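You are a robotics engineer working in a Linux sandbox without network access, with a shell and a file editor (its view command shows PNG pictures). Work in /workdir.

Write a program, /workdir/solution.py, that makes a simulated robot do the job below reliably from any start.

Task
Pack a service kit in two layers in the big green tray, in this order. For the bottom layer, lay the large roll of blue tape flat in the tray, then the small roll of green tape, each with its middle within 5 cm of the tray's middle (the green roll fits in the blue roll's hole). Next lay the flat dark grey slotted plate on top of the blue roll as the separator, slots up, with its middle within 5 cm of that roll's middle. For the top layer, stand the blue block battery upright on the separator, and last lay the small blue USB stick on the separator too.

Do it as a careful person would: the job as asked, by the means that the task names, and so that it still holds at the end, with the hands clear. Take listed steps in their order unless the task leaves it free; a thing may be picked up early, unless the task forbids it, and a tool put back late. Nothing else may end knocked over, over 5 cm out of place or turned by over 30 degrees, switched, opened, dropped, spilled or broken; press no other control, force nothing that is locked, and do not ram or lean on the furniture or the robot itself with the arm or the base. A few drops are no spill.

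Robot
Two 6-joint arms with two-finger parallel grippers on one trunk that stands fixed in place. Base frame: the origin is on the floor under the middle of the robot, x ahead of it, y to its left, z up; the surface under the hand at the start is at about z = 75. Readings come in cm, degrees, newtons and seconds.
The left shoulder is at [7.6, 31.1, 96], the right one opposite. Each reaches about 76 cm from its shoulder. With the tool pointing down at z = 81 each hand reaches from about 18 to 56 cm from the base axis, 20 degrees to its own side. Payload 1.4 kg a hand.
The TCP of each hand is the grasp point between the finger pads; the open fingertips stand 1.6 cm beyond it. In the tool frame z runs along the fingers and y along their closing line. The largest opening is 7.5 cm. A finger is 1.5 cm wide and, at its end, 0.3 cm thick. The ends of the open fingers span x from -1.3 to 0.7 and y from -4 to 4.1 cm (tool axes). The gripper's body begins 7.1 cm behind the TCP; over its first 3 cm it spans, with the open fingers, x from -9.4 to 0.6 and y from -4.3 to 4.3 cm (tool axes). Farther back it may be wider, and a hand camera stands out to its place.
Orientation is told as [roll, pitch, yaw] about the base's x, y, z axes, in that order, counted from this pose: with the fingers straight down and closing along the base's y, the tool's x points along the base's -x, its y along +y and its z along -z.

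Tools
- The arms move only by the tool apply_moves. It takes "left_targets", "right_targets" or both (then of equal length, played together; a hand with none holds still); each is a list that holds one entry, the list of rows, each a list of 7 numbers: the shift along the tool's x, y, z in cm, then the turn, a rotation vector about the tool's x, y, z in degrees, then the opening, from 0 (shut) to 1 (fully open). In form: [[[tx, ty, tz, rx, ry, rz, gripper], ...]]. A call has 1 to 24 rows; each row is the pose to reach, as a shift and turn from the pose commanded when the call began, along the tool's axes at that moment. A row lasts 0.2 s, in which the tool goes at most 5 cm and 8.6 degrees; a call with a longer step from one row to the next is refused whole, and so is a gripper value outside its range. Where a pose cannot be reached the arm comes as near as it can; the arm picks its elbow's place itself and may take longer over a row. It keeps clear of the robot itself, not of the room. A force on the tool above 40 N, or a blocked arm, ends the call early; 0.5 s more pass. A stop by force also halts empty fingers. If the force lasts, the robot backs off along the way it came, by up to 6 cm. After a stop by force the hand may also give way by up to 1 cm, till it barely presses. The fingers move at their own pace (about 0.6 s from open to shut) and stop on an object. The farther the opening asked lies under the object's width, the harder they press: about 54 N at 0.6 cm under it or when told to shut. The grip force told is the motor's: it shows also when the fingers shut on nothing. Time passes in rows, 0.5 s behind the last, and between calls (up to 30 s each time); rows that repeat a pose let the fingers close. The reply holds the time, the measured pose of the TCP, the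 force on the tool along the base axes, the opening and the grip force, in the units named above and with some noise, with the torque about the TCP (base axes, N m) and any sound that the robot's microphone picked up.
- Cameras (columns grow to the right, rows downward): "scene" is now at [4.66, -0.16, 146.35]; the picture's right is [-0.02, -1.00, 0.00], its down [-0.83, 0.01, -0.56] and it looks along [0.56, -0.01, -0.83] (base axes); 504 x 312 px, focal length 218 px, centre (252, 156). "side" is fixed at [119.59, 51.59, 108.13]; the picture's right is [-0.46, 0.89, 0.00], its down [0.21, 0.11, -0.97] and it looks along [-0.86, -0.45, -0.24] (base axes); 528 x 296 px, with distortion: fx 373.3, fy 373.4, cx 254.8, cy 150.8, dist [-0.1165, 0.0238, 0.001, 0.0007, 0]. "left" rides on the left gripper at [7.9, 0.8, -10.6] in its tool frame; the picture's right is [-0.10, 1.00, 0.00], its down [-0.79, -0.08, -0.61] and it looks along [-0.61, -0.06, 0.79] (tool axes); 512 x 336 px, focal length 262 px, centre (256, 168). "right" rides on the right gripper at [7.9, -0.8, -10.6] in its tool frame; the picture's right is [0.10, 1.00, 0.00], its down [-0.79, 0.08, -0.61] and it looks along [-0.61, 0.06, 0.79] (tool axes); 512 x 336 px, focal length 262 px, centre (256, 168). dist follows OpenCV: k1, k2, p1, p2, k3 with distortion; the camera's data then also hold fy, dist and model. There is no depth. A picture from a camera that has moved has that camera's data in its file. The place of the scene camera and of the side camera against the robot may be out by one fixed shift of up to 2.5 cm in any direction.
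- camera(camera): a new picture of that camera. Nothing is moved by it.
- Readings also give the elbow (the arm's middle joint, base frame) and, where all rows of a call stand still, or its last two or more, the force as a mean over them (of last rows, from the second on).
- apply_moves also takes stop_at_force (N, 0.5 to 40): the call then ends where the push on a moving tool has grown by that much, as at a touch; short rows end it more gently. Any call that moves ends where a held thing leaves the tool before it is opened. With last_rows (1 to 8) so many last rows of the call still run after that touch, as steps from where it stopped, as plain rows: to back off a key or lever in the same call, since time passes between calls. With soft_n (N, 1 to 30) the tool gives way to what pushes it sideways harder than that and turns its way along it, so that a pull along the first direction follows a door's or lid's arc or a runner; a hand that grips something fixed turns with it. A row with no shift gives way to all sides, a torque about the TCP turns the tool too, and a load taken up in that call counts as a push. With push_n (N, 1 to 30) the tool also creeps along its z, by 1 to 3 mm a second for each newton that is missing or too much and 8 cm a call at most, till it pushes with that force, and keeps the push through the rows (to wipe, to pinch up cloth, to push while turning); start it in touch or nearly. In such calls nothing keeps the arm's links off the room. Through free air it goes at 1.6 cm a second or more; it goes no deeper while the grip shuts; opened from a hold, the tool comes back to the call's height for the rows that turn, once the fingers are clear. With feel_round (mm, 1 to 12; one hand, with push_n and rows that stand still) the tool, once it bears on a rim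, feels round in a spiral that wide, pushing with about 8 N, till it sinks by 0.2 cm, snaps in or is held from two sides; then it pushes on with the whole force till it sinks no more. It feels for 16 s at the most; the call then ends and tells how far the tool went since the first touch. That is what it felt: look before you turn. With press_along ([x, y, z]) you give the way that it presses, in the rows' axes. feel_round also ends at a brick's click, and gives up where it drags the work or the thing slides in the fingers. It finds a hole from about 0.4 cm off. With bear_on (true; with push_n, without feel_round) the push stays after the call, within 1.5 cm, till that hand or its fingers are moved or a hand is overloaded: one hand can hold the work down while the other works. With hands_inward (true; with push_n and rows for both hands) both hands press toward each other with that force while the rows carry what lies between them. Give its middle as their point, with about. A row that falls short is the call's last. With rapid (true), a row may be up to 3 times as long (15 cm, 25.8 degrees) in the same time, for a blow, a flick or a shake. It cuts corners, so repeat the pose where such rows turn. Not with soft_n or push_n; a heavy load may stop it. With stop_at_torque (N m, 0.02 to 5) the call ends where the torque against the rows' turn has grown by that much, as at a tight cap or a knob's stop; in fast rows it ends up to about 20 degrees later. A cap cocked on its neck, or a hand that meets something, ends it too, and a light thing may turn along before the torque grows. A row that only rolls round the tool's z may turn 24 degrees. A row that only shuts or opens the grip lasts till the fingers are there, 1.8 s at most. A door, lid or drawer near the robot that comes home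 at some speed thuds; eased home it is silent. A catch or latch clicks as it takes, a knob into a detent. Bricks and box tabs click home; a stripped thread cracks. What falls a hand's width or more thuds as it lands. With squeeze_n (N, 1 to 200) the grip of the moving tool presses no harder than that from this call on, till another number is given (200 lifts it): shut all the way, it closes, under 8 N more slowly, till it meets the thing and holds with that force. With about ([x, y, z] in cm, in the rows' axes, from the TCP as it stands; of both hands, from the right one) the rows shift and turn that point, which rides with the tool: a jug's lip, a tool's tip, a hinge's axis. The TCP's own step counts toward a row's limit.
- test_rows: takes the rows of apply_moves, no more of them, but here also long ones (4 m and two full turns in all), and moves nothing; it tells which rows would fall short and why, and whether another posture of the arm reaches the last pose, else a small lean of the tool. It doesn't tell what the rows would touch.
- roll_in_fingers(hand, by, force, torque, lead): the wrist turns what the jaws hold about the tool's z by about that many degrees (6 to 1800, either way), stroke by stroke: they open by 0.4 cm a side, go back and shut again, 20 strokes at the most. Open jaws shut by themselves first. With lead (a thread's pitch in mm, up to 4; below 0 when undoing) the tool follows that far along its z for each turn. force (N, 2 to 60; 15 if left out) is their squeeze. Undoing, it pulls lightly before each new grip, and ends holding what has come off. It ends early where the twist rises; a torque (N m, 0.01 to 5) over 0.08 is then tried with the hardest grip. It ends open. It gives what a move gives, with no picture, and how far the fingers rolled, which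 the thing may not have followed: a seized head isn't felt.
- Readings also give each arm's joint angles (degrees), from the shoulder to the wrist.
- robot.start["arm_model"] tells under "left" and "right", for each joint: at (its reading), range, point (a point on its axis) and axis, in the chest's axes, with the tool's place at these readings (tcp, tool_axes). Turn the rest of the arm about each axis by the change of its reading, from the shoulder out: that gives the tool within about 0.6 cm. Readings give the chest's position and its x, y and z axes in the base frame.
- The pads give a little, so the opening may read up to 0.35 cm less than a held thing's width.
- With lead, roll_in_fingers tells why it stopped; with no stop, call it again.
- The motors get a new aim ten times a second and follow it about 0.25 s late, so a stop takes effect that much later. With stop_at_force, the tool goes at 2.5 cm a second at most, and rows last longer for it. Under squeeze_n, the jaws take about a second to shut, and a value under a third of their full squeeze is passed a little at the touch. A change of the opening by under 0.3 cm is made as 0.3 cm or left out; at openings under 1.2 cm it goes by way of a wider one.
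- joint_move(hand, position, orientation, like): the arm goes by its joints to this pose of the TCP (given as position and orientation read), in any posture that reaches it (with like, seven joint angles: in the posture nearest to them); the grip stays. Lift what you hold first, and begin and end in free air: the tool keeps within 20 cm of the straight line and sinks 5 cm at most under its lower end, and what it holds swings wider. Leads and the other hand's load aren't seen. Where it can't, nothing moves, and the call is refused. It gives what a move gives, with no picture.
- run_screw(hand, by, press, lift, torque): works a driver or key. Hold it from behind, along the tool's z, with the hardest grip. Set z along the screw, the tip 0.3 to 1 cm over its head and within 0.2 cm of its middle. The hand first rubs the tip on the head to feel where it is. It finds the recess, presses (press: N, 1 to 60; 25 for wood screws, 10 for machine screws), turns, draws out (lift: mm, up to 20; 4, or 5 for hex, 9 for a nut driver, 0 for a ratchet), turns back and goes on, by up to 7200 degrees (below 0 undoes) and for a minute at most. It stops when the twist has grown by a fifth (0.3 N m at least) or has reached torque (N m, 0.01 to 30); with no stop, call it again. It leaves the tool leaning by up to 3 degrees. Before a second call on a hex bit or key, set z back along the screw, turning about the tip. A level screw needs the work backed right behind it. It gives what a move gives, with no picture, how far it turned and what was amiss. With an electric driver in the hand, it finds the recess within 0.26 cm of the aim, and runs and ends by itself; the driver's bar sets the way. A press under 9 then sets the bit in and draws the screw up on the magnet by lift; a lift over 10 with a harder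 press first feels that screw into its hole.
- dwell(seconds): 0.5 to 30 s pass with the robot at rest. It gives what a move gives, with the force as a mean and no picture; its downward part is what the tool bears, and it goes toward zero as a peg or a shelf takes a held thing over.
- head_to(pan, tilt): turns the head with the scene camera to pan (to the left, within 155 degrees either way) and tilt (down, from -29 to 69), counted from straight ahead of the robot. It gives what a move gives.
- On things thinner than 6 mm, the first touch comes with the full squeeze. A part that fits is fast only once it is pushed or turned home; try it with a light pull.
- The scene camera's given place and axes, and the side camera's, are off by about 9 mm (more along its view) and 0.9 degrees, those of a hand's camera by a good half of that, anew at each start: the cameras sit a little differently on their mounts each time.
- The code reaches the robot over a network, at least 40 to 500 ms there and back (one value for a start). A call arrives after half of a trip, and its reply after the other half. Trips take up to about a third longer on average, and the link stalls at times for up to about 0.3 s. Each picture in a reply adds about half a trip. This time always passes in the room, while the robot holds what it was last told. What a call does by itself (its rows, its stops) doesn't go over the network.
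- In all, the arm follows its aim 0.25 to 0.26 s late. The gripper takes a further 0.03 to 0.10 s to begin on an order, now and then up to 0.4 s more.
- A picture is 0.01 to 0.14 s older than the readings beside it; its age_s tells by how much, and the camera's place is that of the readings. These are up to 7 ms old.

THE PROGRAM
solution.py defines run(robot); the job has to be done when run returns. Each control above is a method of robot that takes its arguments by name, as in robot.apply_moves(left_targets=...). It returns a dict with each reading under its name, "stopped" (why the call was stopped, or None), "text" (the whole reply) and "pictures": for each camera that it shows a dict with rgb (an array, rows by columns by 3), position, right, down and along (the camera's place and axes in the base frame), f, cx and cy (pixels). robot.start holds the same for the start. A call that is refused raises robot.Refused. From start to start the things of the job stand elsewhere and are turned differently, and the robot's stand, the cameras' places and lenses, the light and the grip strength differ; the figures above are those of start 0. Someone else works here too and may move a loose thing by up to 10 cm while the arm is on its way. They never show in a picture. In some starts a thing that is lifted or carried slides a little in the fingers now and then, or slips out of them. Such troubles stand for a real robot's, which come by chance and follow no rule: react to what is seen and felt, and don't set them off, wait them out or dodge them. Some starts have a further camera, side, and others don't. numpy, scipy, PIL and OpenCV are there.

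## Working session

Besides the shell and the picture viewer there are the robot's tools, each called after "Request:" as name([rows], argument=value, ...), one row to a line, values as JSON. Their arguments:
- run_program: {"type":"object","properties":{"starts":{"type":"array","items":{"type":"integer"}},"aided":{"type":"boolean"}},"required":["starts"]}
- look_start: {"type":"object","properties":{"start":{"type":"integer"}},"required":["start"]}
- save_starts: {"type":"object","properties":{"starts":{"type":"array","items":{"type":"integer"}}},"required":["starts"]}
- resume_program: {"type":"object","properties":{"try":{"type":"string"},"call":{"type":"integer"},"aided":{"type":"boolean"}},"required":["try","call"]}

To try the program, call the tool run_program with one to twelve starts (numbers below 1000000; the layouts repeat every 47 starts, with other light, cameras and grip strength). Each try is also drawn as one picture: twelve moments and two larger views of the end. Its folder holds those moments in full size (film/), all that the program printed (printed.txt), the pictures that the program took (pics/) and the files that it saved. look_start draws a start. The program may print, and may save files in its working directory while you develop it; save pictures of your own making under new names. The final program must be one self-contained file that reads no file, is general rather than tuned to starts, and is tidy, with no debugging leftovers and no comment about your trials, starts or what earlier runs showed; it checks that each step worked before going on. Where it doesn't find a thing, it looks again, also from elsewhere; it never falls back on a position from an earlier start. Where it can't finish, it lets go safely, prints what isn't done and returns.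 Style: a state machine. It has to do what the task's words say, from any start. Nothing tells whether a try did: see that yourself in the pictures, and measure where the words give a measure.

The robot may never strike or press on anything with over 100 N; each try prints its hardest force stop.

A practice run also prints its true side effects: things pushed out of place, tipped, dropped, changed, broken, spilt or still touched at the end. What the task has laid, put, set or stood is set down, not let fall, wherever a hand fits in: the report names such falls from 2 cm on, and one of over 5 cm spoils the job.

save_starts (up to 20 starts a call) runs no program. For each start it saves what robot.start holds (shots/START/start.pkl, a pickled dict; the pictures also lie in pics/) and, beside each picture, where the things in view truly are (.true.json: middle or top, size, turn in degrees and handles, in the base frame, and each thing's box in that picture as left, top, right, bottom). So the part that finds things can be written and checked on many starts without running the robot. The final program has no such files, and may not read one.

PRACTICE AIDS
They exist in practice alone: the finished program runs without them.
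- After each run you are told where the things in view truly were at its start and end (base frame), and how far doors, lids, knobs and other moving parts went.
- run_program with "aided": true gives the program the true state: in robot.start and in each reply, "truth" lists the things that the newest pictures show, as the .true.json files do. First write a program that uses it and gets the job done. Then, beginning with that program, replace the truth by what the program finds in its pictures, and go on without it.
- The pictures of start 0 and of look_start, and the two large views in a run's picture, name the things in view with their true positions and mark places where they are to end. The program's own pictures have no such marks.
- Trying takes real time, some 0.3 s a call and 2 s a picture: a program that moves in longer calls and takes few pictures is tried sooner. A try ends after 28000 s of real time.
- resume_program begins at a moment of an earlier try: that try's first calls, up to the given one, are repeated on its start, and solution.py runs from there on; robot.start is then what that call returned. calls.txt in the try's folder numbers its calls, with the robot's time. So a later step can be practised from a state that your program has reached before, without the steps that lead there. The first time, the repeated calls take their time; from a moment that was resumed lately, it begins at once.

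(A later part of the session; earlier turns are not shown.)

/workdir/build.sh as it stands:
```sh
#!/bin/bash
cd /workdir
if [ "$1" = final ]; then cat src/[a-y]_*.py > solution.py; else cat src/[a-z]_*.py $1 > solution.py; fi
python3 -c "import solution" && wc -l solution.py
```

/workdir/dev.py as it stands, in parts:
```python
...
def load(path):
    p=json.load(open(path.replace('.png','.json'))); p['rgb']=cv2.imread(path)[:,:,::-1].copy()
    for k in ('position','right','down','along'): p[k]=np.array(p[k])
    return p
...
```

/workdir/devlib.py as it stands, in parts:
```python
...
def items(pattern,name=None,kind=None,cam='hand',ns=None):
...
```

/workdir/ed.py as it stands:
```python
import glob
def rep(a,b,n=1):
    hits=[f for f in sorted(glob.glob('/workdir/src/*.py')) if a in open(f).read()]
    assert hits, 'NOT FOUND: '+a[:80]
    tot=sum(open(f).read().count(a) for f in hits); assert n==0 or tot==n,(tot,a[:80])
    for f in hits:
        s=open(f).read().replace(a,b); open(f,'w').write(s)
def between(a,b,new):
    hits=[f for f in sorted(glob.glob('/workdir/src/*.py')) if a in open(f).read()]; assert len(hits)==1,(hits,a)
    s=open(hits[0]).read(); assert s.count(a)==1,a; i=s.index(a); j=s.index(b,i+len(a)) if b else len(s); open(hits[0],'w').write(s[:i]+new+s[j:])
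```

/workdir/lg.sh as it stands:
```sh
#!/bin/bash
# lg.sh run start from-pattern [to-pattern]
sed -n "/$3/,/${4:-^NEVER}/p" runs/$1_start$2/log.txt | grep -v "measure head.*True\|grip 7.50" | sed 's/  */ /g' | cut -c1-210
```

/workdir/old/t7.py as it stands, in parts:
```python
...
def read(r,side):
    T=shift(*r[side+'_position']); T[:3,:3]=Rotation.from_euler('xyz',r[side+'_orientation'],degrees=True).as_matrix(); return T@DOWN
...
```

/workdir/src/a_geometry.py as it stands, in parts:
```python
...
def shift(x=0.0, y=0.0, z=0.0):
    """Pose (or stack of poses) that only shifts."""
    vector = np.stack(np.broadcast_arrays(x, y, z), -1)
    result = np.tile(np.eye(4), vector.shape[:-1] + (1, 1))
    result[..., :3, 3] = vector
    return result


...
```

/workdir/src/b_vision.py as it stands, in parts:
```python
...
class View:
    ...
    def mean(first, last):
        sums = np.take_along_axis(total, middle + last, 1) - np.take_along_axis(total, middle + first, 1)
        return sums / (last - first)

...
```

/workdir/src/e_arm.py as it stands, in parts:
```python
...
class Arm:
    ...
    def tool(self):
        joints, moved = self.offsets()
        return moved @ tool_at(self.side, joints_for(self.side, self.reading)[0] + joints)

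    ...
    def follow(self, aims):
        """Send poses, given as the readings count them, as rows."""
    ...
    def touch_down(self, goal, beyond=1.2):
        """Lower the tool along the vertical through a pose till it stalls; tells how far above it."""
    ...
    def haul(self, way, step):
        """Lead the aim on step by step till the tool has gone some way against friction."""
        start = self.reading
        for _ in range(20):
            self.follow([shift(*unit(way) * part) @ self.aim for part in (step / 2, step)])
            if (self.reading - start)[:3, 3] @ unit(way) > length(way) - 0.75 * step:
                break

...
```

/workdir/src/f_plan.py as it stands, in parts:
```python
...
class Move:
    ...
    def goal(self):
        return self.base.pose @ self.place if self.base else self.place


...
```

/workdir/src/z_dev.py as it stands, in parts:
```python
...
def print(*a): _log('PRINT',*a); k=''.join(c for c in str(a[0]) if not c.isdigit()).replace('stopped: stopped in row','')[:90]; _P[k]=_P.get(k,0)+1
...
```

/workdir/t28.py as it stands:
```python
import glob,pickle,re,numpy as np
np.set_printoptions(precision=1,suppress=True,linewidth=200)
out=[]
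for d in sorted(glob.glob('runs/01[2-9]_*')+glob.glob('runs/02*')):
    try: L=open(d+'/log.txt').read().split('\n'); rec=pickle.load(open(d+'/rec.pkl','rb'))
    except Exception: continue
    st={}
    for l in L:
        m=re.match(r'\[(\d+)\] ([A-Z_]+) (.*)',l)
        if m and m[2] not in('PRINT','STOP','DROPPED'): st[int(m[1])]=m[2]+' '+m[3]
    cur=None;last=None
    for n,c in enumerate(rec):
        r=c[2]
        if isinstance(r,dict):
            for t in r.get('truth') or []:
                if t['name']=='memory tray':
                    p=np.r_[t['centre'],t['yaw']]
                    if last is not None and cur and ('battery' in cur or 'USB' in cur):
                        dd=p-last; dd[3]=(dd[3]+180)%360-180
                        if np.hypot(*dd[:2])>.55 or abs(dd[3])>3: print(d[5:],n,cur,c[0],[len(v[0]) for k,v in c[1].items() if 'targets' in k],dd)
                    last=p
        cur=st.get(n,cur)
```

View /workdir/v/a.png

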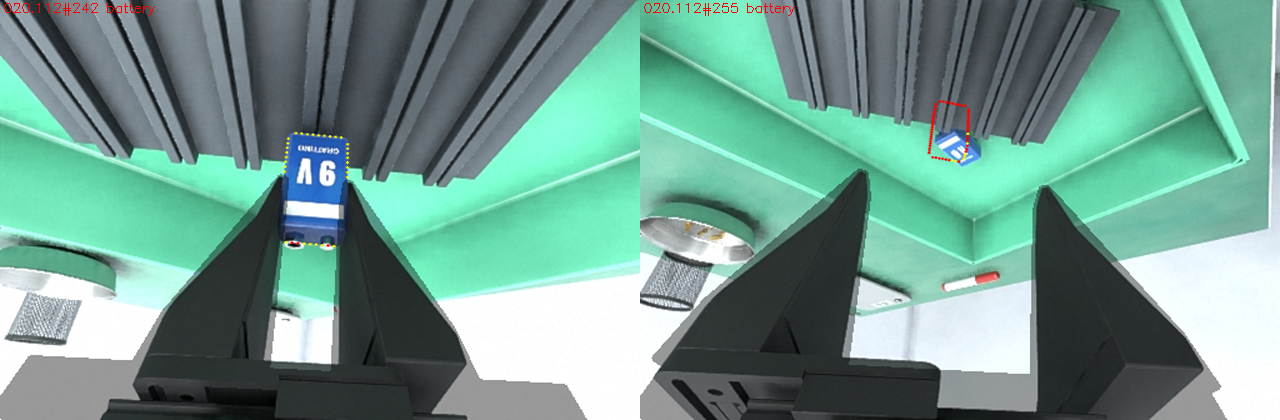

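```bash
cd /workdir && cat > t33.py <<'EOF'
import glob,pickle,re,numpy as np,sys
np.set_printoptions(precision=2,suppress=True,linewidth=200)
TN={'blue roll':('masking tape',76.65),'green roll':('insulating tape',76.35),'slotted plate':('memory tray',78.4),'battery':('block battery',81.3),'USB stick':('usb stick',79.35)}
gaps={k:[] for k in TN}; stalls=[]
pats=sys.argv[1:] or ['012','015','016','017','018','019','020']
for d in sorted(sum([glob.glob(f'runs/{p}_*') for p in pats],[])):
    try: L=open(d+'/log.txt').read().split('\n'); rec=pickle.load(open(d+'/rec.pkl','rb'))
    except Exception: continue
    for l in L:
        m=re.match(r'\[(\d+)\] ([A-Z_]+) (.*)',l)
        if m and m[2] not in('PRINT','STOP','DROPPED'): st,name=m[2],m[3]
        m=re.match(r'\[(\d+)\] +touch \[(.*)\]',l)
        if m and st=='SET_DOWN':
            n=int(m[1]); side=list(rec[n][1])[0].split('_')[0]; k=n
            while rec[k][0]=='apply_moves' and len(list(rec[k][1].values())[0][0])==1: k-=1
            zs=np.array([rec[j][2][side+'_position'][2] for j in range(k,n+1) if side+'_position' in rec[j][2]])
            tr=lambda j:[t for t in rec[j][2].get('truth') or [] if t['name']==TN[name][0]]
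            if not tr(n): continue
            gap=tr(n)[0]['centre'][2]-TN[name][1]
            if gap<-.3 or gap>1.5: continue
            gaps[name].append(gap)
            if gap>.12: print(d[5:],n,name,'gap %.2f'%gap,'believed',m[2].split()[-1],-np.diff(zs),[t.get('tilt') for t in tr(n+1)])
            best=0
            for i in range(len(zs)):
                for j in range(i+1,len(zs)):
                    if zs[0]-zs[i]>.15 and zs[i]-zs[j]<.12 and zs[j]-zs[-1]>.2: best=max(best,j-i)
            stalls.append(best)
for k,g in gaps.items(): print(k,len(g),np.percentile(g,[0,50,90,97,100]))
print(np.bincount(stalls))
EOF
python3 t33.py
```

```text
012_start17 178 battery gap 0.40 believed 0.32 [ 0.17  0.28 -0.01  0.11] [0]
012_start17 221 USB stick gap 0.35 believed 0.32 [ 0.06  0.22 -0.03  0.13] [0]
012_start20 46 blue roll gap 0.15 believed 0.14 [0.17 0.14 0.17 0.02 0.03] [0]
012_start20 224 USB stick gap 0.15 believed 0.42 [ 0.02 -0.    0.02  0.04  0.02  0.01  0.01  0.01] [0]
012_start21 137 slotted plate gap 0.20 believed 0.43 [ 0.09  0.2  -0.03  0.05] [0]
012_start23 76 green roll gap 0.15 believed 0.22 [0.16 0.1  0.23 0.18 0.28 0.2  0.25 0.34 0.23 0.2  0.16 0.22 0.26 0.01 0.11] [0]
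012_start23 473 battery gap 0.50 believed 0.42 [ 0.18 -0.   -0.  ] [0]
012_start23 524 USB stick gap 0.15 believed 0.1 [-0.06  0.04  0.03  0.01  0.21  0.3  -0.02  0.13] [0]
012_start27 229 USB stick gap 0.15 believed 0.33 [ 0.32 -0.01  0.02] [0]
015_start49 239 USB stick gap 0.15 believed 0.35 [ 0.21  0.05 -0.01] [0]
015_start50 31 blue roll gap 0.15 believed 0.09 [ 0.11  0.15  0.14  0.15 -0.01  0.03] [0]
015_start50 236 USB stick gap 0.15 believed 0.13 [ 0.14  0.19  0.13  0.02 -0.  ] [0]
015_start51 37 blue roll gap 0.15 believed 0.08 [0.03 0.02 0.15 0.24 0.04 0.02] [0]
015_start51 133 slotted plate gap 0.20 believed 0.69 [-0.05  0.03 -0.02  0.03 -0.06  0.05 -0.02 -0.03] [0]
015_start51 279 USB stick gap 0.25 believed 0.37 [0.16 0.06 0.04] [0]
015_start52 160 battery gap 0.20 believed 0.09 [-0.06 -0.01  0.27  0.15  0.13 -0.01  0.01] [0]
015_start53 389 USB stick gap 0.45 believed 0.45 [ 0.01 -0.    0.04  0.01 -0.04  0.09 -0.   -0.  ] [0]
015_start66 203 battery gap 0.40 believed 0.26 [ 0.13  0.21 -0.03 -0.07] [0]
015_start66 313 USB stick gap 0.45 believed 0.52 [ 0.01  0.05 -0.03  0.01 -0.08 -0.12 -0.04 -0.03] [0]
015_start70 171 battery gap 0.30 believed 0.16 [ 0.1   0.42  0.04 -0.04] [0]
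015_start75 82 green roll gap 0.45 believed 0.41 [0.14 0.14 0.13 0.01 0.46 0.01 0.24 0.04 0.39 0.08 0.13 0.03 0.2  0.09 0.09 0.48 0.03 0.08] [0]
015_start80 33 blue roll gap 0.15 believed 0.2 [ 0.06  0.02  0.02 -0.    0.08] [0]
015_start80 204 battery gap 0.30 believed -0.27 [ 0.04 -0.04  0.06  0.09 -0.09  0.08  0.15  0.13  0.12  0.29  0.09  0.02] [0]
015_start81 163 battery gap 0.30 believed 0.19 [ 0.07  0.12  0.38  0.02 -0.05] [0]
015_start81 209 USB stick gap 0.15 believed 0.34 [0.15 0.02 0.02] [0]
016_start113 32 blue roll gap 0.35 believed 0.3 [0.04 0.25 0.05 0.03] [0]
016_start113 278 battery gap 0.70 believed 0.33 [ 0.12 -0.07  0.19  0.17 -0.03 -0.06] [0]
016_start117 173 battery gap 0.50 believed 0.41 [ 0.02  0.15  0.16 -0.04] [0]
016_start117 225 USB stick gap 0.25 believed 0.41 [ 0.01  0.01 -0.    0.02  0.06  0.04  0.04  0.1   0.02] [0]
016_start164 178 battery gap 0.20 believed 0.12 [-0.   -0.03 -0.04  0.33  0.05 -0.  ] [0]
016_start164 221 USB stick gap 0.15 believed -0.05 [ 0.19  0.22  0.18  0.12  0.05 -0.  ] [0]
016_start211 162 battery gap 0.30 believed -0.26 [ 0.36  0.21  0.25 -0.01  0.01] [0]
016_start211 249 USB stick gap 0.15 believed 0.31 [-0.    0.02 -0.   -0.02  0.02 -0.02  0.05 -0.  ] [0]
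016_start53 198 battery gap 0.30 believed 0.28 [ 0.26 -0.02  0.01] [0]
017_start117 178 battery gap 0.30 believed 0.24 [-0.01 -0.05  0.03  0.33  0.08 -0.03] [0]
017_start145 189 battery gap 0.30 believed 0.13 [ 0.66  0.11 -0.  ] [0]
017_start258 240 USB stick gap 0.35 believed 0.12 [ 0.02  0.2   0.18  0.01 -0.  ] [0]
017_start305 314 USB stick gap 0.15 believed -0.01 [ 0.15  0.11  0.29 -0.01  0.01] [0]
017_start98 174 battery gap 0.50 believed 0.02 [ 0.03  0.03  0.08  0.06  0.38  0.1  -0.03] [0]
017_start98 259 USB stick gap 0.25 believed 0.16 [ 0.04  0.14  0.14 -0.    0.01] [0]
018_start352 312 USB stick gap 0.25 believed 0.41 [0.09 0.03 0.02 0.07] [0]
018_start399 126 slotted plate gap 0.20 believed 0.54 [ 0.03  0.01  0.01 -0.    0.02  0.01 -0.    0.01] [0]
018_start399 238 USB stick gap 0.25 believed 0.45 [ 0.04 -0.    0.01  0.01  0.02  0.01  0.01 -0.  ] [0]
018_start70 161 battery gap 0.20 believed 0.15 [-0.    0.17  0.08  0.01] [0]
018_start70 242 USB stick gap 0.25 believed 0.42 [ 0.01 -0.    0.01 -0.01  0.01 -0.   -0.    0.04] [0]
019_start101 249 slotted plate gap 0.40 believed 0.65 [ 0.03 -0.    0.03  0.01  0.03  0.01 -0.    0.02] [0]
019_start102 51 blue roll gap 0.15 believed 0.25 [0.54 0.04 0.01] [0]
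019_start103 359 USB stick gap 0.25 believed 0.42 [ 0.08  0.02  0.03 -0.01 -0.   -0.   -0.   -0.01] [0]
019_start104 248 battery gap 0.50 believed 0.32 [ 0.12  0.25  0.02 -0.01] [0]
019_start104 292 USB stick gap 0.25 believed 0.41 [ 0.11  0.03 -0.    0.05] [0]
019_start105 294 USB stick gap 0.15 believed 0.4 [ 0.14  0.01 -0.    0.01] [0]
019_start107 61 blue roll gap 0.15 believed 0.27 [-0.02 -0.   -0.05 -0.    0.01 -0.02  0.06  0.19  0.02 -0.03] [0]
019_start108 281 USB stick gap 0.15 believed 0.4 [ 0.05  0.01  0.04 -0.01  0.01  0.02 -0.    0.01] [0]
020_start101 219 battery gap 0.40 believed 0.21 [0.2  0.04 0.28 0.01 0.01] [0]
020_start101 260 USB stick gap 0.25 believed 0.51 [ 0.01  0.01 -0.    0.06 -0.   -0.    0.01 -0.01] [0]
020_start102 140 green roll gap 0.35 believed 0.29 [-0.01  0.05  0.21  0.3   0.05  0.08  0.41  0.08 -0.02  0.01  0.29  0.31  0.03 -0.   -0.    0.14  0.41  0.07  0.16  0.26  0.05 -0.01] [0]
020_start102 212 slotted plate gap 0.30 believed 0.41 [ 0.22 -0.02  0.01] [0]
020_start106 69 blue roll gap 0.15 believed 0.05 [-0.   -0.04  0.02  0.06  0.15  0.12  0.08  0.01] [0]
020_start111 323 battery gap 0.40 believed 0.14 [0.07 0.29 0.02 0.06] [0]
020_start112 248 battery gap 0.50 believed 0.36 [ 0.17  0.21 -0.02 -0.02] [90]
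020_start114 54 blue roll gap 0.15 believed 0.06 [ 0.01 -0.    0.01  0.1   0.12  0.08  0.03] [0]
020_start115 233 battery gap 0.20 believed 0.23 [ 0.26  0.11 -0.01] [0]
020_start115 272 USB stick gap 0.45 believed 0.34 [0.15 0.04 0.04] [0]
blue roll 61 [-0.05  0.05  0.15  0.15  0.35]
green roll 56 [-0.05  0.05  0.05  0.22  0.45]
slotted plate 57 [0.   0.   0.1  0.23 0.4 ]
battery 58 [0.   0.1  0.43 0.5  0.7 ]
USB stick 53 [0.05 0.05 0.25 0.45 0.45]
[210  55  12   7   1]
```

```bash
cd /workdir && cat > t34.py <<'EOF'
import glob,pickle,re,numpy as np,sys
np.set_printoptions(precision=2,suppress=True,linewidth=200)
TN={'blue roll':('masking tape',76.65),'green roll':('insulating tape',76.35),'slotted plate':('memory tray',78.4),'battery':('block battery',81.3),'USB stick':('usb stick',79.35)}
free={3:[],4:[],5:[],6:[]}; cont=[]; first=[]
pats=sys.argv[1:] or ['01?','020']
for d in sorted(sum([glob.glob(f'runs/{p}_*') for p in pats],[])):
    try: L=open(d+'/log.txt').read().split('\n'); rec=pickle.load(open(d+'/rec.pkl','rb'))
    except Exception: continue
    for l in L:
        m=re.match(r'\[(\d+)\] ([A-Z_]+) (.*)',l)
        if m and m[2] not in('PRINT','STOP','DROPPED'): st,name=m[2],m[3]
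        m=re.match(r'\[(\d+)\] +touch \[(.*)\]',l)
        if m and st=='SET_DOWN':
            n=int(m[1]); 
            if rec[n][0]!='apply_moves': continue
            side=list(rec[n][1])[0].split('_')[0]; k=n
            while rec[k][0]=='apply_moves' and len(list(rec[k][1].values())[0][0])==1: k-=1
            zs=np.array([rec[j][2][side+'_position'][2] for j in range(k,n+1) if side+'_position' in rec[j][2]])
            tz=np.array([([t['centre'][2] for t in rec[j][2].get('truth') or [] if t['name']==TN[name][0]]+[np.nan])[0] for j in range(k,n+1) if side+'_position' in rec[j][2]])-TN[name][1]
            if len(zs)<2: continue
            if zs[0]-zs[-1]>.2: first.append((zs[0]-zs>.15).argmax())
            for p in free:
                v=[zs[i]-zs[i+p] for i in range(len(zs)-p) if zs[0]-zs[i+p]>.15 and zs[i+p]-zs[-1]>.15]
                if v: free[p].append(min(v))
            cont+=[zs[i]-zs[i+1] for i in range(1,len(zs)-1) if abs(tz[i-1])<.06 and name!='USB stick']
for p,g in free.items(): print(p,len(g),np.sort(g)[:14])
print('contact',len(cont),np.percentile(cont,[0,10,50,90,97,100]),np.mean(cont)); print(np.bincount(first))
EOF
python3 t34.py
```

```text
3 147 [-0.16  0.03  0.04  0.05  0.06  0.08  0.08  0.1   0.11  0.11  0.11  0.12  0.15  0.15]
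4 109 [0.07 0.12 0.15 0.16 0.16 0.16 0.17 0.17 0.17 0.17 0.18 0.19 0.19 0.19]
5 100 [0.16 0.17 0.17 0.19 0.22 0.22 0.23 0.26 0.27 0.28 0.28 0.29 0.29 0.3 ]
6 89 [0.24 0.25 0.26 0.27 0.32 0.33 0.4  0.41 0.43 0.44 0.45 0.47 0.47 0.48]
contact 211 [-0.07 -0.01  0.01  0.04  0.06  0.09] 0.01407582938388625
[  0 136 111  43  27  19   7   5   1]
```

```bash
cd /workdir && cat > /tmp/e3.py <<'EOF'
import sys; sys.path.insert(0,'/workdir')
from ed import *
between('    def touch_down(self, goal, beyond=1.2):','    def haul(self','''    def touch_down(self, goal, beyond=1.2):
        """Lower the tool along the vertical through a pose till it bears on something; tells how far above it.

        It has to stall for longer than a sticking joint would make it. Then the pressure is eased.
        """
        heights = [self.tool[2, 3]]
        while heights[-1] > goal[2, 3] - beyond:
            aside = np.clip(0.4 * (goal - self.tool)[:2, 3], -0.08, 0.08)
            self.follow([shift(*aside, -0.2) @ self.aim])
            heights.append(self.tool[2, 3])
            patience = 5 if heights[0] - heights[-1] > 0.15 else 9
            if len(heights) > patience and heights[-patience - 1] - heights[-1] < 0.16:
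                self.follow([shift(z=0.6) @ self.aim])
                break
        return heights[-1] - goal[2, 3]

''')
EOF
python3 /tmp/e3.py && ./build.sh
```

```text
1706 solution.py
```

Request:
run_program(starts=[111,112,114,116,118,119,120,121,122,123,124,125], aided=true)

```text
start 111: the program ran to its end; ended at 503 s after 326 calls; force stops 0; side effects: none; picture: runs/021_start111/film.png
truly, at the start (base frame, cm): masking tape middle [58.3, 40.0, 76.2], turned 126.0 degrees; pass crate top [52.2, 8.3, 75.4], turned -177.0 degrees; insulating tape middle [41.6, 34.1, 75.9], turned -119.0 degrees; memory tray middle [37.4, -37.0, 75.5], turned 152.0 degrees; block battery middle [51.3, -18.5, 77.4], turned 130.0 degrees; usb stick middle [67.9, -19.7, 75.4], turned -47.0 degrees; pass tray middle [52.2, 8.3, 78.5], turned -177.0 degrees; bench brush middle [60.0, -38.0, 76.7], turned -90.0 degrees
truly, at the end (base frame, cm): masking tape middle [51.2, 7.0, 76.6], turned 81.0 degrees; pass crate top [52.2, 8.3, 75.4], turned -177.0 degrees; insulating tape middle [51.1, 6.6, 76.3], turned -141.0 degrees; memory tray middle [51.2, 6.8, 78.4], turned -119.0 degrees; block battery middle [53.4, 7.2, 81.3], turned 152.0 degrees; usb stick middle [47.6, 5.8, 79.4], turned -6.0 degrees; bench brush middle [60.0, -38.0, 76.7], turned -90.0 degrees; lot book middle [60.5, -52.0, 75.3], turned -90.0 degrees
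truly, parts that move: parts scale tare button slides from 0 (shut) to 2 (open) mm: -0 at the start, -0 to -0 on the way, -0 at the end
1x green roll, grasp: it is no longer where it was

start 112: the program ran to its end; ended at 428 s after 299 calls; force stops 0; side effects: none; picture: runs/021_start112/film.png
truly, at the start (base frame, cm): masking tape middle [53.0, 50.5, 76.2], turned 168.0 degrees; pass crate top [44.4, 7.9, 75.4], turned 99.0 degrees; insulating tape middle [26.4, 50.1, 75.9], turned -94.0 degrees; memory tray middle [30.1, -36.0, 75.5], turned 152.0 degrees; block battery middle [44.7, -23.4, 77.4], turned -87.0 degrees; usb stick middle [64.0, -22.5, 75.4], turned 1.0 degrees; pass tray middle [44.4, 7.9, 78.5], turned 99.0 degrees
truly, at the end (base frame, cm): masking tape middle [43.3, 6.3, 76.6], turned 120.0 degrees; pass crate top [44.4, 7.9, 75.4], turned 99.0 degrees; insulating tape middle [43.3, 6.8, 76.3], turned -178.0 degrees; memory tray middle [43.4, 6.5, 78.4], turned -141.0 degrees; block battery middle [43.6, 9.0, 81.3], turned -50.0 degrees; usb stick middle [43.0, 2.9, 79.4], turned 107.0 degrees; bench brush middle [55.0, -33.0, 76.7], turned -90.0 degrees; lot book middle [55.5, -47.0, 75.3], turned -90.0 degrees
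truly, parts that move: parts scale tare button slides from 0 (shut) to 2 (open) mm: -0 at the start, -0 to -0 on the way, -0 at the end
1x slotted plate, carry: stopped in row  (right hand): the held thing left the tool; the comm

start 114: the program ran to its end; ended at 377 s after 263 calls; force stops 0; side effects: none; picture: runs/021_start114/film.png
truly, at the start (base frame, cm): masking tape middle [52.6, 48.6, 76.2], turned -119.0 degrees; pass crate top [45.5, 10.7, 75.4], turned -177.0 degrees; insulating tape middle [40.0, 36.0, 75.9], turned 77.0 degrees; memory tray middle [47.0, -23.4, 75.5], turned -169.0 degrees; block battery middle [61.4, -12.2, 77.4], turned -89.0 degrees; usb stick middle [60.7, -19.3, 75.4], turned 94.0 degrees; pass tray middle [45.5, 10.7, 78.5], turned -177.0 degrees; bench brush middle [60.0, -33.0, 76.7], turned -90.0 degrees
truly, at the end (base frame, cm): masking tape middle [44.0, 9.6, 76.6], turned -159.0 degrees; pass crate top [45.5, 10.7, 75.4], turned -177.0 degrees; insulating tape middle [43.6, 9.4, 76.3], turned 31.0 degrees; memory tray middle [44.0, 9.1, 78.4], turned -119.0 degrees; block battery middle [46.4, 9.8, 81.3], turned -28.0 degrees; usb stick middle [42.1, 7.1, 79.4], turned 125.0 degrees; bench brush middle [60.0, -33.0, 76.7], turned -90.0 degrees; lot book middle [60.5, -47.0, 75.3], turned -90.0 degrees; pass tray middle [45.5, 10.7, 78.5], turned -177.0 degrees
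truly, parts that move: parts scale tare button slides from 0 (shut) to 2 (open) mm: -0 at the start, -0 to -0 on the way, -0 at the end

start 116: the program ran to its end; ended at 330 s after 249 calls; force stops 0; side effects: none; picture: runs/021_start116/film.png
truly, at the start (base frame, cm): masking tape middle [54.8, 44.2, 76.2], turned 73.0 degrees; pass crate top [38.0, 11.3, 75.4], turned 96.0 degrees; insulating tape middle [28.2, 49.5, 75.9], turned 23.0 degrees; memory tray middle [32.3, -29.6, 75.5], turned 98.0 degrees; block battery middle [56.5, -13.1, 77.4], turned 44.0 degrees; usb stick middle [55.2, -24.5, 75.4], turned 29.0 degrees; pass tray middle [38.0, 11.3, 78.5], turned 96.0 degrees; bench brush middle [55.0, -33.0, 76.7], turned -90.0 degrees
truly, at the end (base frame, cm): masking tape middle [36.9, 9.6, 76.6], turned 19.0 degrees; pass crate top [38.0, 11.3, 75.4], turned 96.0 degrees; insulating tape middle [36.9, 10.0, 76.3], turned -46.0 degrees; memory tray middle [37.1, 9.3, 78.4], turned -135.0 degrees; block battery middle [39.8, 9.5, 81.3], turned 43.0 degrees; usb stick middle [33.2, 9.7, 79.4], turned 0.0 degrees; bench brush middle [55.0, -33.1, 76.7], turned -90.0 degrees; lot book middle [55.5, -47.0, 75.3], turned -90.0 degrees; pass tray middle [38.0, 11.3, 78.5], turned 96.0 degrees
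truly, parts that move: parts scale tare button slides from 0 (shut) to 2 (open) mm: -0 at the start, -0 to -0 on the way, -0 at the end

start 118: the program ran to its end; ended at 359 s after 261 calls; force stops 0; side effects: none; picture: runs/021_start118/film.png
truly, at the start (base frame, cm): masking tape middle [50.0, 38.0, 76.2], turned 104.0 degrees; pass crate top [40.7, 0.7, 75.4], turned 81.0 degrees; insulating tape middle [29.2, 41.2, 75.9], turned 50.0 degrees; memory tray middle [30.5, -35.6, 75.5], turned 171.0 degrees; block battery middle [57.4, -25.9, 77.4], turned -29.0 degrees; usb stick middle [64.7, -28.3, 75.4], turned 79.0 degrees; pass tray middle [40.7, 0.7, 78.5], turned 81.0 degrees; bench brush middle [55.0, -38.0, 76.7], turned -90.0 degrees; lot book middle [55.5, -52.0, 75.3], turned -90.0 degrees; flux cleaner wick pot middle [74.0, -25.0, 79.9], turned 180.0 degrees
truly, at the end (base frame, cm): masking tape middle [40.7, 0.5, 76.6], turned 50.0 degrees; pass crate top [40.7, 0.7, 75.4], turned 81.0 degrees; insulating tape middle [40.7, 0.8, 76.3], turned -6.0 degrees; memory tray middle [41.4, -0.2, 78.4], turned -150.0 degrees; block battery middle [43.1, 3.0, 81.3], turned -60.0 degrees; usb stick middle [42.3, -2.9, 79.4], turned 139.0 degrees; bench brush middle [55.0, -38.0, 76.7], turned -90.0 degrees; lot book middle [55.5, -52.0, 75.3], turned -90.0 degrees
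truly, parts that move: parts scale tare button slides from 0 (shut) to 2 (open) mm: -0 at the start, -0 to -0 on the way, -0 at the end

start 119: the program ran to its end; ended at 391 s after 271 calls; force stops 0; side effects: none; picture: runs/021_start119/film.png
truly, at the start (base frame, cm): masking tape middle [61.1, 33.8, 76.2], turned 156.0 degrees; pass crate top [34.0, 16.6, 75.4], turned 92.0 degrees; insulating tape middle [25.4, 48.9, 75.9], turned 42.0 degrees; memory tray middle [34.7, -29.2, 75.5], turned -96.0 degrees; block battery middle [57.8, -20.5, 77.4], turned -2.0 degrees; usb stick middle [51.5, -23.7, 75.4], turned -52.0 degrees; pass tray middle [34.0, 16.6, 78.5], turned 92.0 degrees; bench brush middle [55.0, -33.0, 76.7], turned -90.0 degrees
truly, at the end (base frame, cm): masking tape middle [33.4, 14.3, 76.6], turned 99.0 degrees; pass crate top [34.0, 16.6, 75.4], turned 92.0 degrees; insulating tape middle [33.5, 14.8, 76.3], turned -38.0 degrees; memory tray middle [33.6, 14.0, 78.4], turned -141.0 degrees; block battery middle [34.9, 17.4, 81.3], turned 38.0 degrees; usb stick middle [29.8, 14.4, 79.4], turned -52.0 degrees; pass tray middle [34.0, 16.6, 78.5], turned 92.0 degrees; bench brush middle [55.0, -33.0, 76.7], turned -90.0 degrees; lot book middle [55.5, -47.0, 75.3], turned -90.0 degrees
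truly, parts that move: parts scale tare button slides from 0 (shut) to 2 (open) mm: -0 at the start, -0 to -0 on the way, -0 at the end
1x slotted plate, grasp: it is no longer where it was

start 120: the program ran to its end; ended at 346 s after 269 calls; force stops 0; side effects: none; picture: runs/021_start120/film.png
truly, at the start (base frame, cm): masking tape middle [61.8, 26.8, 76.2], turned 150.0 degrees; pass crate top [49.4, -1.7, 75.4], turned 10.0 degrees; insulating tape middle [39.0, 33.8, 75.9], turned -132.0 degrees; memory tray middle [33.8, -32.9, 75.5], turned 175.0 degrees; block battery middle [57.0, -33.3, 77.4], turned 19.0 degrees; usb stick middle [64.1, -25.4, 75.4], turned -39.0 degrees; pass tray middle [49.4, -1.7, 78.5], turned 10.0 degrees; bench brush middle [60.0, -43.0, 76.7], turned -90.0 degrees
truly, at the end (base frame, cm): masking tape middle [47.8, -2.4, 76.6], turned 88.0 degrees; pass crate top [49.4, -1.7, 75.4], turned 10.0 degrees; insulating tape middle [47.4, -2.5, 76.3], turned 176.0 degrees; memory tray middle [48.2, -2.6, 78.4], turned -164.0 degrees; block battery middle [50.3, -3.6, 81.3], turned 16.0 degrees; usb stick middle [45.6, -4.2, 79.4], turned -73.0 degrees; bench brush middle [60.0, -43.0, 76.7], turned -90.0 degrees; lot book middle [60.5, -57.0, 75.3], turned -90.0 degrees
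truly, parts that move: parts scale tare button slides from 0 (shut) to 2 (open) mm: -0 at the start, -0 to -0 on the way, -0 at the end

start 121: the program ran to its end; ended at 362 s after 273 calls; force stops 0; side effects: none; picture: runs/021_start121/film.png
truly, at the start (base frame, cm): masking tape middle [48.4, 40.6, 76.2], turned 67.0 degrees; pass crate top [50.6, 3.0, 75.4], turned 174.0 degrees; insulating tape middle [33.7, 34.9, 75.9], turned -73.0 degrees; memory tray middle [37.7, -37.9, 75.5], turned 169.0 degrees; block battery middle [36.1, -21.8, 77.4], turned -110.0 degrees; usb stick middle [52.3, -18.1, 75.4], turned -9.0 degrees; pass tray middle [50.6, 3.0, 78.5], turned 174.0 degrees; bench brush middle [55.0, -38.0, 76.7], turned -90.0 degrees
truly, at the end (base frame, cm): masking tape middle [48.9, 1.4, 76.6], turned 14.0 degrees; pass crate top [50.6, 3.0, 75.4], turned 174.0 degrees; insulating tape middle [48.6, 1.2, 76.3], turned -124.0 degrees; memory tray middle [48.9, 1.1, 78.4], turned -128.0 degrees; block battery middle [51.5, 1.4, 81.3], turned -67.0 degrees; usb stick middle [47.4, -1.6, 79.4], turned -60.0 degrees; bench brush middle [55.0, -38.0, 76.7], turned -90.0 degrees; lot book middle [55.5, -52.0, 75.3], turned -90.0 degrees

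start 122: the program ran to its end; ended at 449 s after 284 calls; force stops 0; side effects: none; picture: runs/021_start122/film.png
truly, at the start (base frame, cm): masking tape middle [57.6, 29.5, 76.2], turned 27.0 degrees; pass crate top [46.3, -4.2, 75.4], turned 1.0 degrees; insulating tape middle [36.6, 31.5, 75.9], turned 27.0 degrees; memory tray middle [40.8, -44.8, 75.5], turned -136.0 degrees; block battery middle [53.8, -23.1, 77.4], turned -117.0 degrees; usb stick middle [62.2, -24.4, 75.4], turned 37.0 degrees; pass tray middle [46.3, -4.2, 78.5], turned 1.0 degrees; bench brush middle [60.0, -43.0, 76.7], turned -90.0 degrees
truly, at the end (base frame, cm): masking tape middle [46.1, -4.6, 76.6], turned -4.0 degrees; pass crate top [46.3, -4.2, 75.4], turned 1.0 degrees; insulating tape middle [46.3, -4.4, 76.3], turned -35.0 degrees; memory tray middle [45.9, -5.0, 78.4], turned -143.0 degrees; block battery middle [49.6, -4.6, 81.3], turned -143.0 degrees; usb stick middle [44.2, -3.1, 79.4], turned -31.0 degrees; bench brush middle [60.0, -43.0, 76.7], turned -90.0 degrees; lot book middle [60.5, -57.0, 75.3], turned -90.0 degrees
truly, parts that move: parts scale tare button slides from 0 (shut) to 2 (open) mm: -0 at the start, -0 to -0 on the way, -0 at the end
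1x green roll, set_down: it does not come to rest at the height of its place

start 123: the program ran to its end; ended at 515 s after 319 calls; force stops 0; side effects: none; picture: runs/021_start123/film.png
truly, at the start (base frame, cm): masking tape middle [56.1, 34.8, 76.2], turned -20.0 degrees; pass crate top [47.0, 2.0, 75.4], turned 14.0 degrees; insulating tape middle [35.6, 31.8, 75.9], turned -83.0 degrees; memory tray middle [40.3, -37.4, 75.5], turned 167.0 degrees; block battery middle [51.7, -33.0, 77.4], turned 149.0 degrees; usb stick middle [70.2, -24.7, 75.4], turned 136.0 degrees; pass tray middle [47.0, 2.0, 78.5], turned 14.0 degrees
truly, at the end (base frame, cm): masking tape middle [45.7, 0.9, 76.6], turned -68.0 degrees; pass crate top [47.0, 2.0, 75.4], turned 14.0 degrees; insulating tape middle [45.8, 1.3, 76.3], turned -149.0 degrees; memory tray middle [45.3, 0.3, 78.4], turned -167.0 degrees; block battery middle [48.8, -0.6, 81.3], turned -167.0 degrees; usb stick middle [41.7, -2.1, 79.4], turned -123.0 degrees; bench brush middle [60.0, -43.0, 76.7], turned -90.0 degrees; lot book middle [60.5, -57.0, 75.3], turned -90.0 degrees
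truly, parts that move: parts scale tare button slides from 0 (shut) to 2 (open) mm: -0 at the start, -0 to -0 on the way, -0 at the end
1x green roll, grasp: it is no longer where it was | 1x USB stick, grasp: the fingers did not get hold of it | 1x USB stick, verify: it is not seen to lie as it should

start 124: the program ran to its end; ended at 370 s after 246 calls; force stops 0; side effects: none; picture: runs/021_start124/film.png
truly, at the start (base frame, cm): masking tape middle [56.7, 34.0, 76.2], turned -177.0 degrees; pass crate top [45.6, 8.0, 75.4], turned -8.0 degrees; insulating tape middle [31.1, 42.3, 75.9], turned -169.0 degrees; memory tray middle [40.4, -34.9, 75.5], turned -103.0 degrees; block battery middle [52.8, -12.2, 77.4], turned 9.0 degrees; usb stick middle [65.8, -25.5, 75.4], turned 53.0 degrees; pass tray middle [45.6, 8.0, 78.5], turned -8.0 degrees; bench brush middle [60.0, -38.0, 76.7], turned -90.0 degrees
truly, at the end (base frame, cm): masking tape middle [43.4, 6.2, 76.6], turned 145.0 degrees; pass crate top [45.6, 8.0, 75.4], turned -8.0 degrees; insulating tape middle [43.1, 6.0, 76.3], turned 139.0 degrees; memory tray middle [43.9, 5.8, 78.4], turned -122.0 degrees; block battery middle [44.0, 9.4, 81.3], turned 59.0 degrees; usb stick middle [42.9, 2.9, 79.4], turned -10.0 degrees; bench brush middle [60.0, -38.0, 76.7], turned -90.0 degrees; lot book middle [60.5, -52.0, 75.3], turned -90.0 degrees
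truly, parts that move: parts scale tare button slides from 0 (shut) to 2 (open) mm: -0 at the start, -0 to -0 on the way, -0 at the end

start 125: the program ran to its end; ended at 375 s after 265 calls; force stops 0; side effects: none; picture: runs/021_start125/film.png
truly, at the start (base frame, cm): masking tape middle [50.4, 31.9, 76.2], turned 168.0 degrees; pass crate top [37.0, 0.0, 75.4], turned -90.0 degrees; insulating tape middle [36.4, 36.2, 75.9], turned -13.0 degrees; memory tray middle [32.4, -39.7, 75.5], turned 106.0 degrees; block battery middle [48.8, -40.5, 77.4], turned 47.0 degrees; usb stick middle [44.4, -25.8, 75.4], turned 89.0 degrees; pass tray middle [37.0, 0.0, 78.5], turned -90.0 degrees; bench brush middle [55.0, -43.0, 76.7], turned -90.0 degrees
truly, at the end (base frame, cm): masking tape middle [37.8, -0.9, 76.6], turned 123.0 degrees; pass crate top [37.0, 0.0, 75.4], turned -90.0 degrees; insulating tape middle [37.4, -0.9, 76.3], turned -71.0 degrees; memory tray middle [38.2, -0.8, 78.4], turned -143.0 degrees; block battery middle [41.6, -0.4, 81.3], turned 128.0 degrees; usb stick middle [35.3, -1.9, 79.4], turned 103.0 degrees; bench brush middle [55.0, -43.0, 76.7], turned -90.0 degrees; lot book middle [55.5, -57.0, 75.3], turned -90.0 degrees
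```

```bash
cd /workdir; cat > t35.py <<'EOF'
import glob,pickle,re,numpy as np,sys
np.set_printoptions(precision=2,suppress=True,linewidth=200)
TN={'blue roll':('masking tape',76.65),'green roll':('insulating tape',76.35),'slotted plate':('memory tray',78.4),'battery':('block battery',81.3),'USB stick':('usb stick',79.35)}
gaps={k:[] for k in TN}; tl={k:[] for k in TN}; mv={k:[] for k in TN}
for d in sorted(sum([glob.glob(f'runs/{p}_*') for p in sys.argv[1:]],[])):
    L=open(d+'/log.txt').read().split('\n'); rec=pickle.load(open(d+'/rec.pkl','rb'))
    for l in L:
        m=re.match(r'\[(\d+)\] ([A-Z_]+) (.*)',l)
        if m and m[2] not in('PRINT','STOP','DROPPED'): st,name=m[2],m[3]
        m=re.match(r'\[(\d+)\] +grip',l)
        if m and st=='SET_DOWN':
            n=int(m[1]); tr=lambda j:[t for t in rec[j][2].get('truth') or [] if t['name']==TN[name][0]]
            if not tr(n-1) or not tr(n+1): continue
            gaps[name].append(round(tr(n-1)[0]['centre'][2]-TN[name][1],2)); tl[name].append(tr(n-1)[0]['tilt']); mv[name].append(round(float(np.linalg.norm(np.subtract(tr(n+1)[0]['centre'],tr(n-1)[0]['centre'])[:2])),1))
for k,g in gaps.items(): print(k,'gap',g,'\n   tilt',tl[k],'moved',mv[k])
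EOF
python3 t35.py 021; sed -i "s/glob.glob('runs\/01\[2-9\]_\*')+glob.glob('runs\/02\*')/glob.glob('runs\/'+__import__('sys').argv[1]+'*')/" t28.py; python3 t28.py 021;  ./lg.sh 021 122 'SET_DOWN green' 'VERIFY' | cut -c1-190;  ./lg.sh 021 123 'INSPECT USB' 'FINISH' | grep -v "SURVEY\|INSPECT\|RECOVER" | cut -c1-190
```

```text
blue roll gap [0.05, 0.05, 0.15, 0.05, 0.05, 0.05, 0.05, -0.05, 0.05, 0.05, 0.05, 0.05] 
   tilt [0, 1, 1, 0, 0, 0, 1, 0, 0, 1, 1, 1] moved [0.0, 0.0, 0.0, 0.0, 0.1, 0.0, 0.0, 0.0, 0.2, 0.0, 0.1, 0.0]
green roll gap [0.05, 0.05, 0.05, 0.05, 0.05, 0.05, 0.05, 0.05, 0.05, 0.05, -0.05, -0.05] 
   tilt [0, 0, 1, 0, 1, 0, 1, 1, 1, 0, 0, 0] moved [0.1, 0.5, 0.6, 0.3, 0.5, 0.2, 0.4, 0.4, 0.6, 0.6, 0.4, 0.7]
slotted plate gap [0.0, 0.1, 0.1, 0.1, 0.1, 0.1, 0.1, 0.1, 0.1, 0.1, 0.0, 0.0] 
   tilt [0, 1, 1, 1, 1, 1, 1, 1, 1, 0, 0, 0] moved [0.3, 0.4, 0.2, 0.0, 0.0, 0.4, 0.2, 0.0, 0.0, 0.0, 0.1, 0.4]
battery gap [0.1, 0.1, 0.1, 0.1, 0.1, 0.1, 0.0, 0.1, 0.0, 0.1, 0.1, 0.0] 
   tilt [3, 1, 2, 2, 1, 1, 0, 3, 0, 1, 1, 1] moved [0.1, 0.1, 0.0, 0.1, 0.0, 0.0, 0.0, 0.1, 0.1, 0.1, 0.0, 0.0]
USB stick gap [0.25, 0.15, 0.35, 0.25, 0.45, 0.25, 0.15, 0.05, 0.05, 0.25, 0.05, 0.15] 
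   tilt [1, 1, 4, 3, 2, 2, 2, 1, 1, 2, 1, 1] moved [0.0, 0.0, 0.1, 0.0, 0.1, 0.0, 0.0, 0.0, 0.0, 0.1, 0.1, 0.0]
[61] SET_DOWN green roll
[63] heldfit 0.81/0.7/0.67/0 d [ 0.13 -0.41 0.02 -0.1 0.02 -0.07] [46.24 -4.69 82.34] yaw -58 tilt 1 ERR [-0.36 -0.39 0.14] yaw -27 truetilt 2
[63] measure hand blue roll True 1.00/0.5/0.63/1 [46.11 -4.97 76.65] yaw -29 tilt 0 ERR [-0.29 -0.27 0.05] yaw -27 truetilt 0
[68] settle [ 0.23 -0.18 0.6 ]
[70] heldfit 0.94/0.7/0.71/0 d [ 0.58 -0.22 -0.05 -0.07 0.06 0.06] [46.17 -4.5 79.51] yaw -59 tilt 1 ERR [-0.13 -0.1 0.11] yaw -27 truetilt 2
[70] measure hand blue roll True 1.00/0.6/0.64/0 [46.32 -4.74 76.65] yaw -29 tilt 0 ERR [-0.08 -0.04 0.05] yaw -27 truetilt 0
[73] settle [ 0.01 0.01 -0.12]
[85] touch [-0.56 -0.61 -0.25 0.07 -0.03 2.05]
[85] PRINT green roll, set_down: it does not come to rest at the height of its place
[85] RECOVER green roll
[86] CARRY green roll
[89] SET_DOWN green roll
[91] heldfit 0.89/0.7/0.69/0 d [-0.24 -0.24 0.01 0.04 -0.03 -0.03] [46.63 -4.76 82.49] yaw -59 tilt 1 ERR [-0.27 -0.26 -0.01] yaw -27 truetilt 1
[91] measure hand blue roll True 1.00/0.5/0.62/0 [46.16 -4.87 76.65] yaw -29 tilt 0 ERR [-0.24 -0.17 0.05] yaw -27 truetilt 0
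[94] settle [ 0.07 -0.01 0.15]
[96] heldfit 0.88/0.7/0.68/0 d [ 0.46 0.15 -0. -0.04 0.03 0.03] [46.43 -4.61 79.93] yaw -60 tilt 1 ERR [-0.27 -0.21 0.03] yaw -28 truetilt 1
[96] measure hand blue roll True 1.00/0.6/0.66/0 [46.15 -4.89 76.65] yaw -30 tilt 0 ERR [-0.25 -0.19 0.05] yaw -28 truetilt 0
[97] settle [ 0.07 -0.04 0.12]
[121] touch [-0.54 -0.65 0.03 0.08 -0.08 0.01]
[122] grip 2.11 2.11
[123] VERIFY green roll
[204] measure hand USB stick True 1.00/1.0/0.85/0 [ 70.76 -24.7 75.45] yaw 138 tilt 0 ERR [0.56 0. 0.05] yaw 2 truetilt 0
[204] PLAN USB stick
[204] plan right cost 4.02 lean 40.00 w 1.76 open 6.57 skew 24.00 q [ 6.75 75.85 37.37 26.62 104.1 21.37] [ 35.24 31.32 113. -4.77 73.24 -17.03] place [-2.99 -0.49 0.95]
[204] GRASP USB stick
[208] confirm USB stick True 0.95/1.0/0.78/1 [ 70.54 -24.82 75.45] yaw 138 tilt 0 ERR [ 0.34 -0.12 0.05] yaw 2 truetilt 0
[210] settle [-0.03 -0.05 0.1 ]
[213] settle [-0.16 -0.04 0.05]
[220] touch [-0.07 -0.53 -0.14 -0.07 -0.04 0.05]
[221] grip 0.00 0.00
[222] grip 6.57 6.60
[222] PRINT USB stick, grasp: the fingers did not get hold of it
[229] measure hand USB stick True 1.00/1.0/0.87/0 [ 70.57 -24.77 75.45] yaw 138 tilt 0 ERR [ 0.37 -0.07 0.05] yaw 3 truetilt 0
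[229] PLAN USB stick
[229] tug cost 4.06 [ 72.95 -25.31 76.63] [-5.5 0. 0. ] lean 40.00 [ 7.21 74.99 42. 19.92 89.88 -56.46]
[229] TUG USB stick
[233] confirm USB stick True 1.00/1.0/0.91/0 [ 70.82 -25.08 75.45] yaw 138 tilt 0 ERR [ 0.62 -0.38 0.05] yaw 3 truetilt 0
[236] settle [-0.1 -0.07 -0.1 ]
[251] touch [-0.11 -1.54 -0.12 0.12 -0.01 -0.3 ]
[259] measure hand USB stick True 0.93/1.0/0.89/0 [ 66.38 -26.08 75.45] yaw 129 tilt 0 ERR [ 0.48 -0.08 0.05] yaw 1 truetilt 0
[259] PLAN USB stick
[259] plan right cost 3.00 lean 35.00 w 1.76 open 5.53 skew 12.00 q [ 7.01 70.46 44.34 36.09 112.19 41.94] [ 35.99 32.38 107.48 4.12 74.83 -17.62] place [-2.99 -0.49 0.95]
[259] GRASP USB stick
[263] confirm USB stick True 0.86/1.0/0.91/0 [ 66.51 -26.76 75.45] yaw 129 tilt 0 ERR [ 0.61 -0.76 0.05] yaw 1 truetilt 0
[264] settle [0.1 0.01 0.33]
[266] settle [-0.08 0.02 -0.21]
[275] touch [-0.45 -0.82 -0.03 0.05 -0.02 -0.05]
[276] grip 0.00 1.68
[276] CARRY USB stick
[279] SET_DOWN USB stick
[281] heldfit 0.83/0.3/0.80/0 d [-2.21 1.3 1.11 0.45 0.59 -0.51] [43.83 -0.06 82.17] yaw -120 tilt 2 ERR [ 1.33 1.54 -0.63] yaw 2 truetilt 2
[281] measure hand slotted plate True 0.91/0.6/0.56/2 [45.82 0.75 78.4 ] yaw 14 tilt 0 ERR [ 0.52 0.45 -0. ] yaw -179 truetilt 0
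[286] settle [-0. -0.04 0.05]
[288] heldfit 0.92/0.3/0.65/0 d [ 1.51 -0.89 -0.16 -0.29 -0.29 0.29] [42.75 -0.71 80.79] yaw -121 tilt 2 ERR [0.95 1.09 0.09] yaw 1 truetilt 2
[288] measure hand slotted plate True 0.95/0.5/0.56/0 [45.88 0.64 78.4 ] yaw 14 tilt 0 ERR [0.58 0.34 0. ] yaw -179 truetilt 0
[290] settle [-0.01 -0.01 -0.19]
[299] touch [ 0.8 -1. -0.35 0.4 0.34 0.08]
[306] grip 3.28 3.29
[307] VERIFY USB stick
[312] measure hand slotted plate True 0.91/0.9/0.79/1 [45.89 0.72 78.4 ] yaw 12 tilt 0 ERR [0.59 0.42 0. ] yaw 179 truetilt 0
[312] measure hand battery True 0.95/1.0/0.85/0 [49.52 -0.27 81.17] yaw -166 tilt 2 ERR [ 0.72 0.33 -0.13] yaw 1 truetilt 0
[312] measure hand USB stick True 1.00/1.0/0.95/0 [42.33 -1.69 79.35] yaw -123 tilt 0 ERR [ 0.63 0.41 -0.05] yaw -0 truetilt 0
[312] PRINT USB stick, verify: it is not seen to lie as it should
[317] measure hand USB stick True 1.00/1.0/0.88/0 [42.3 -1.64 79.35] yaw -123 tilt 0 ERR [ 0.6 0.46 -0.05] yaw 0 truetilt 0
[319] FINISH USB stick
```

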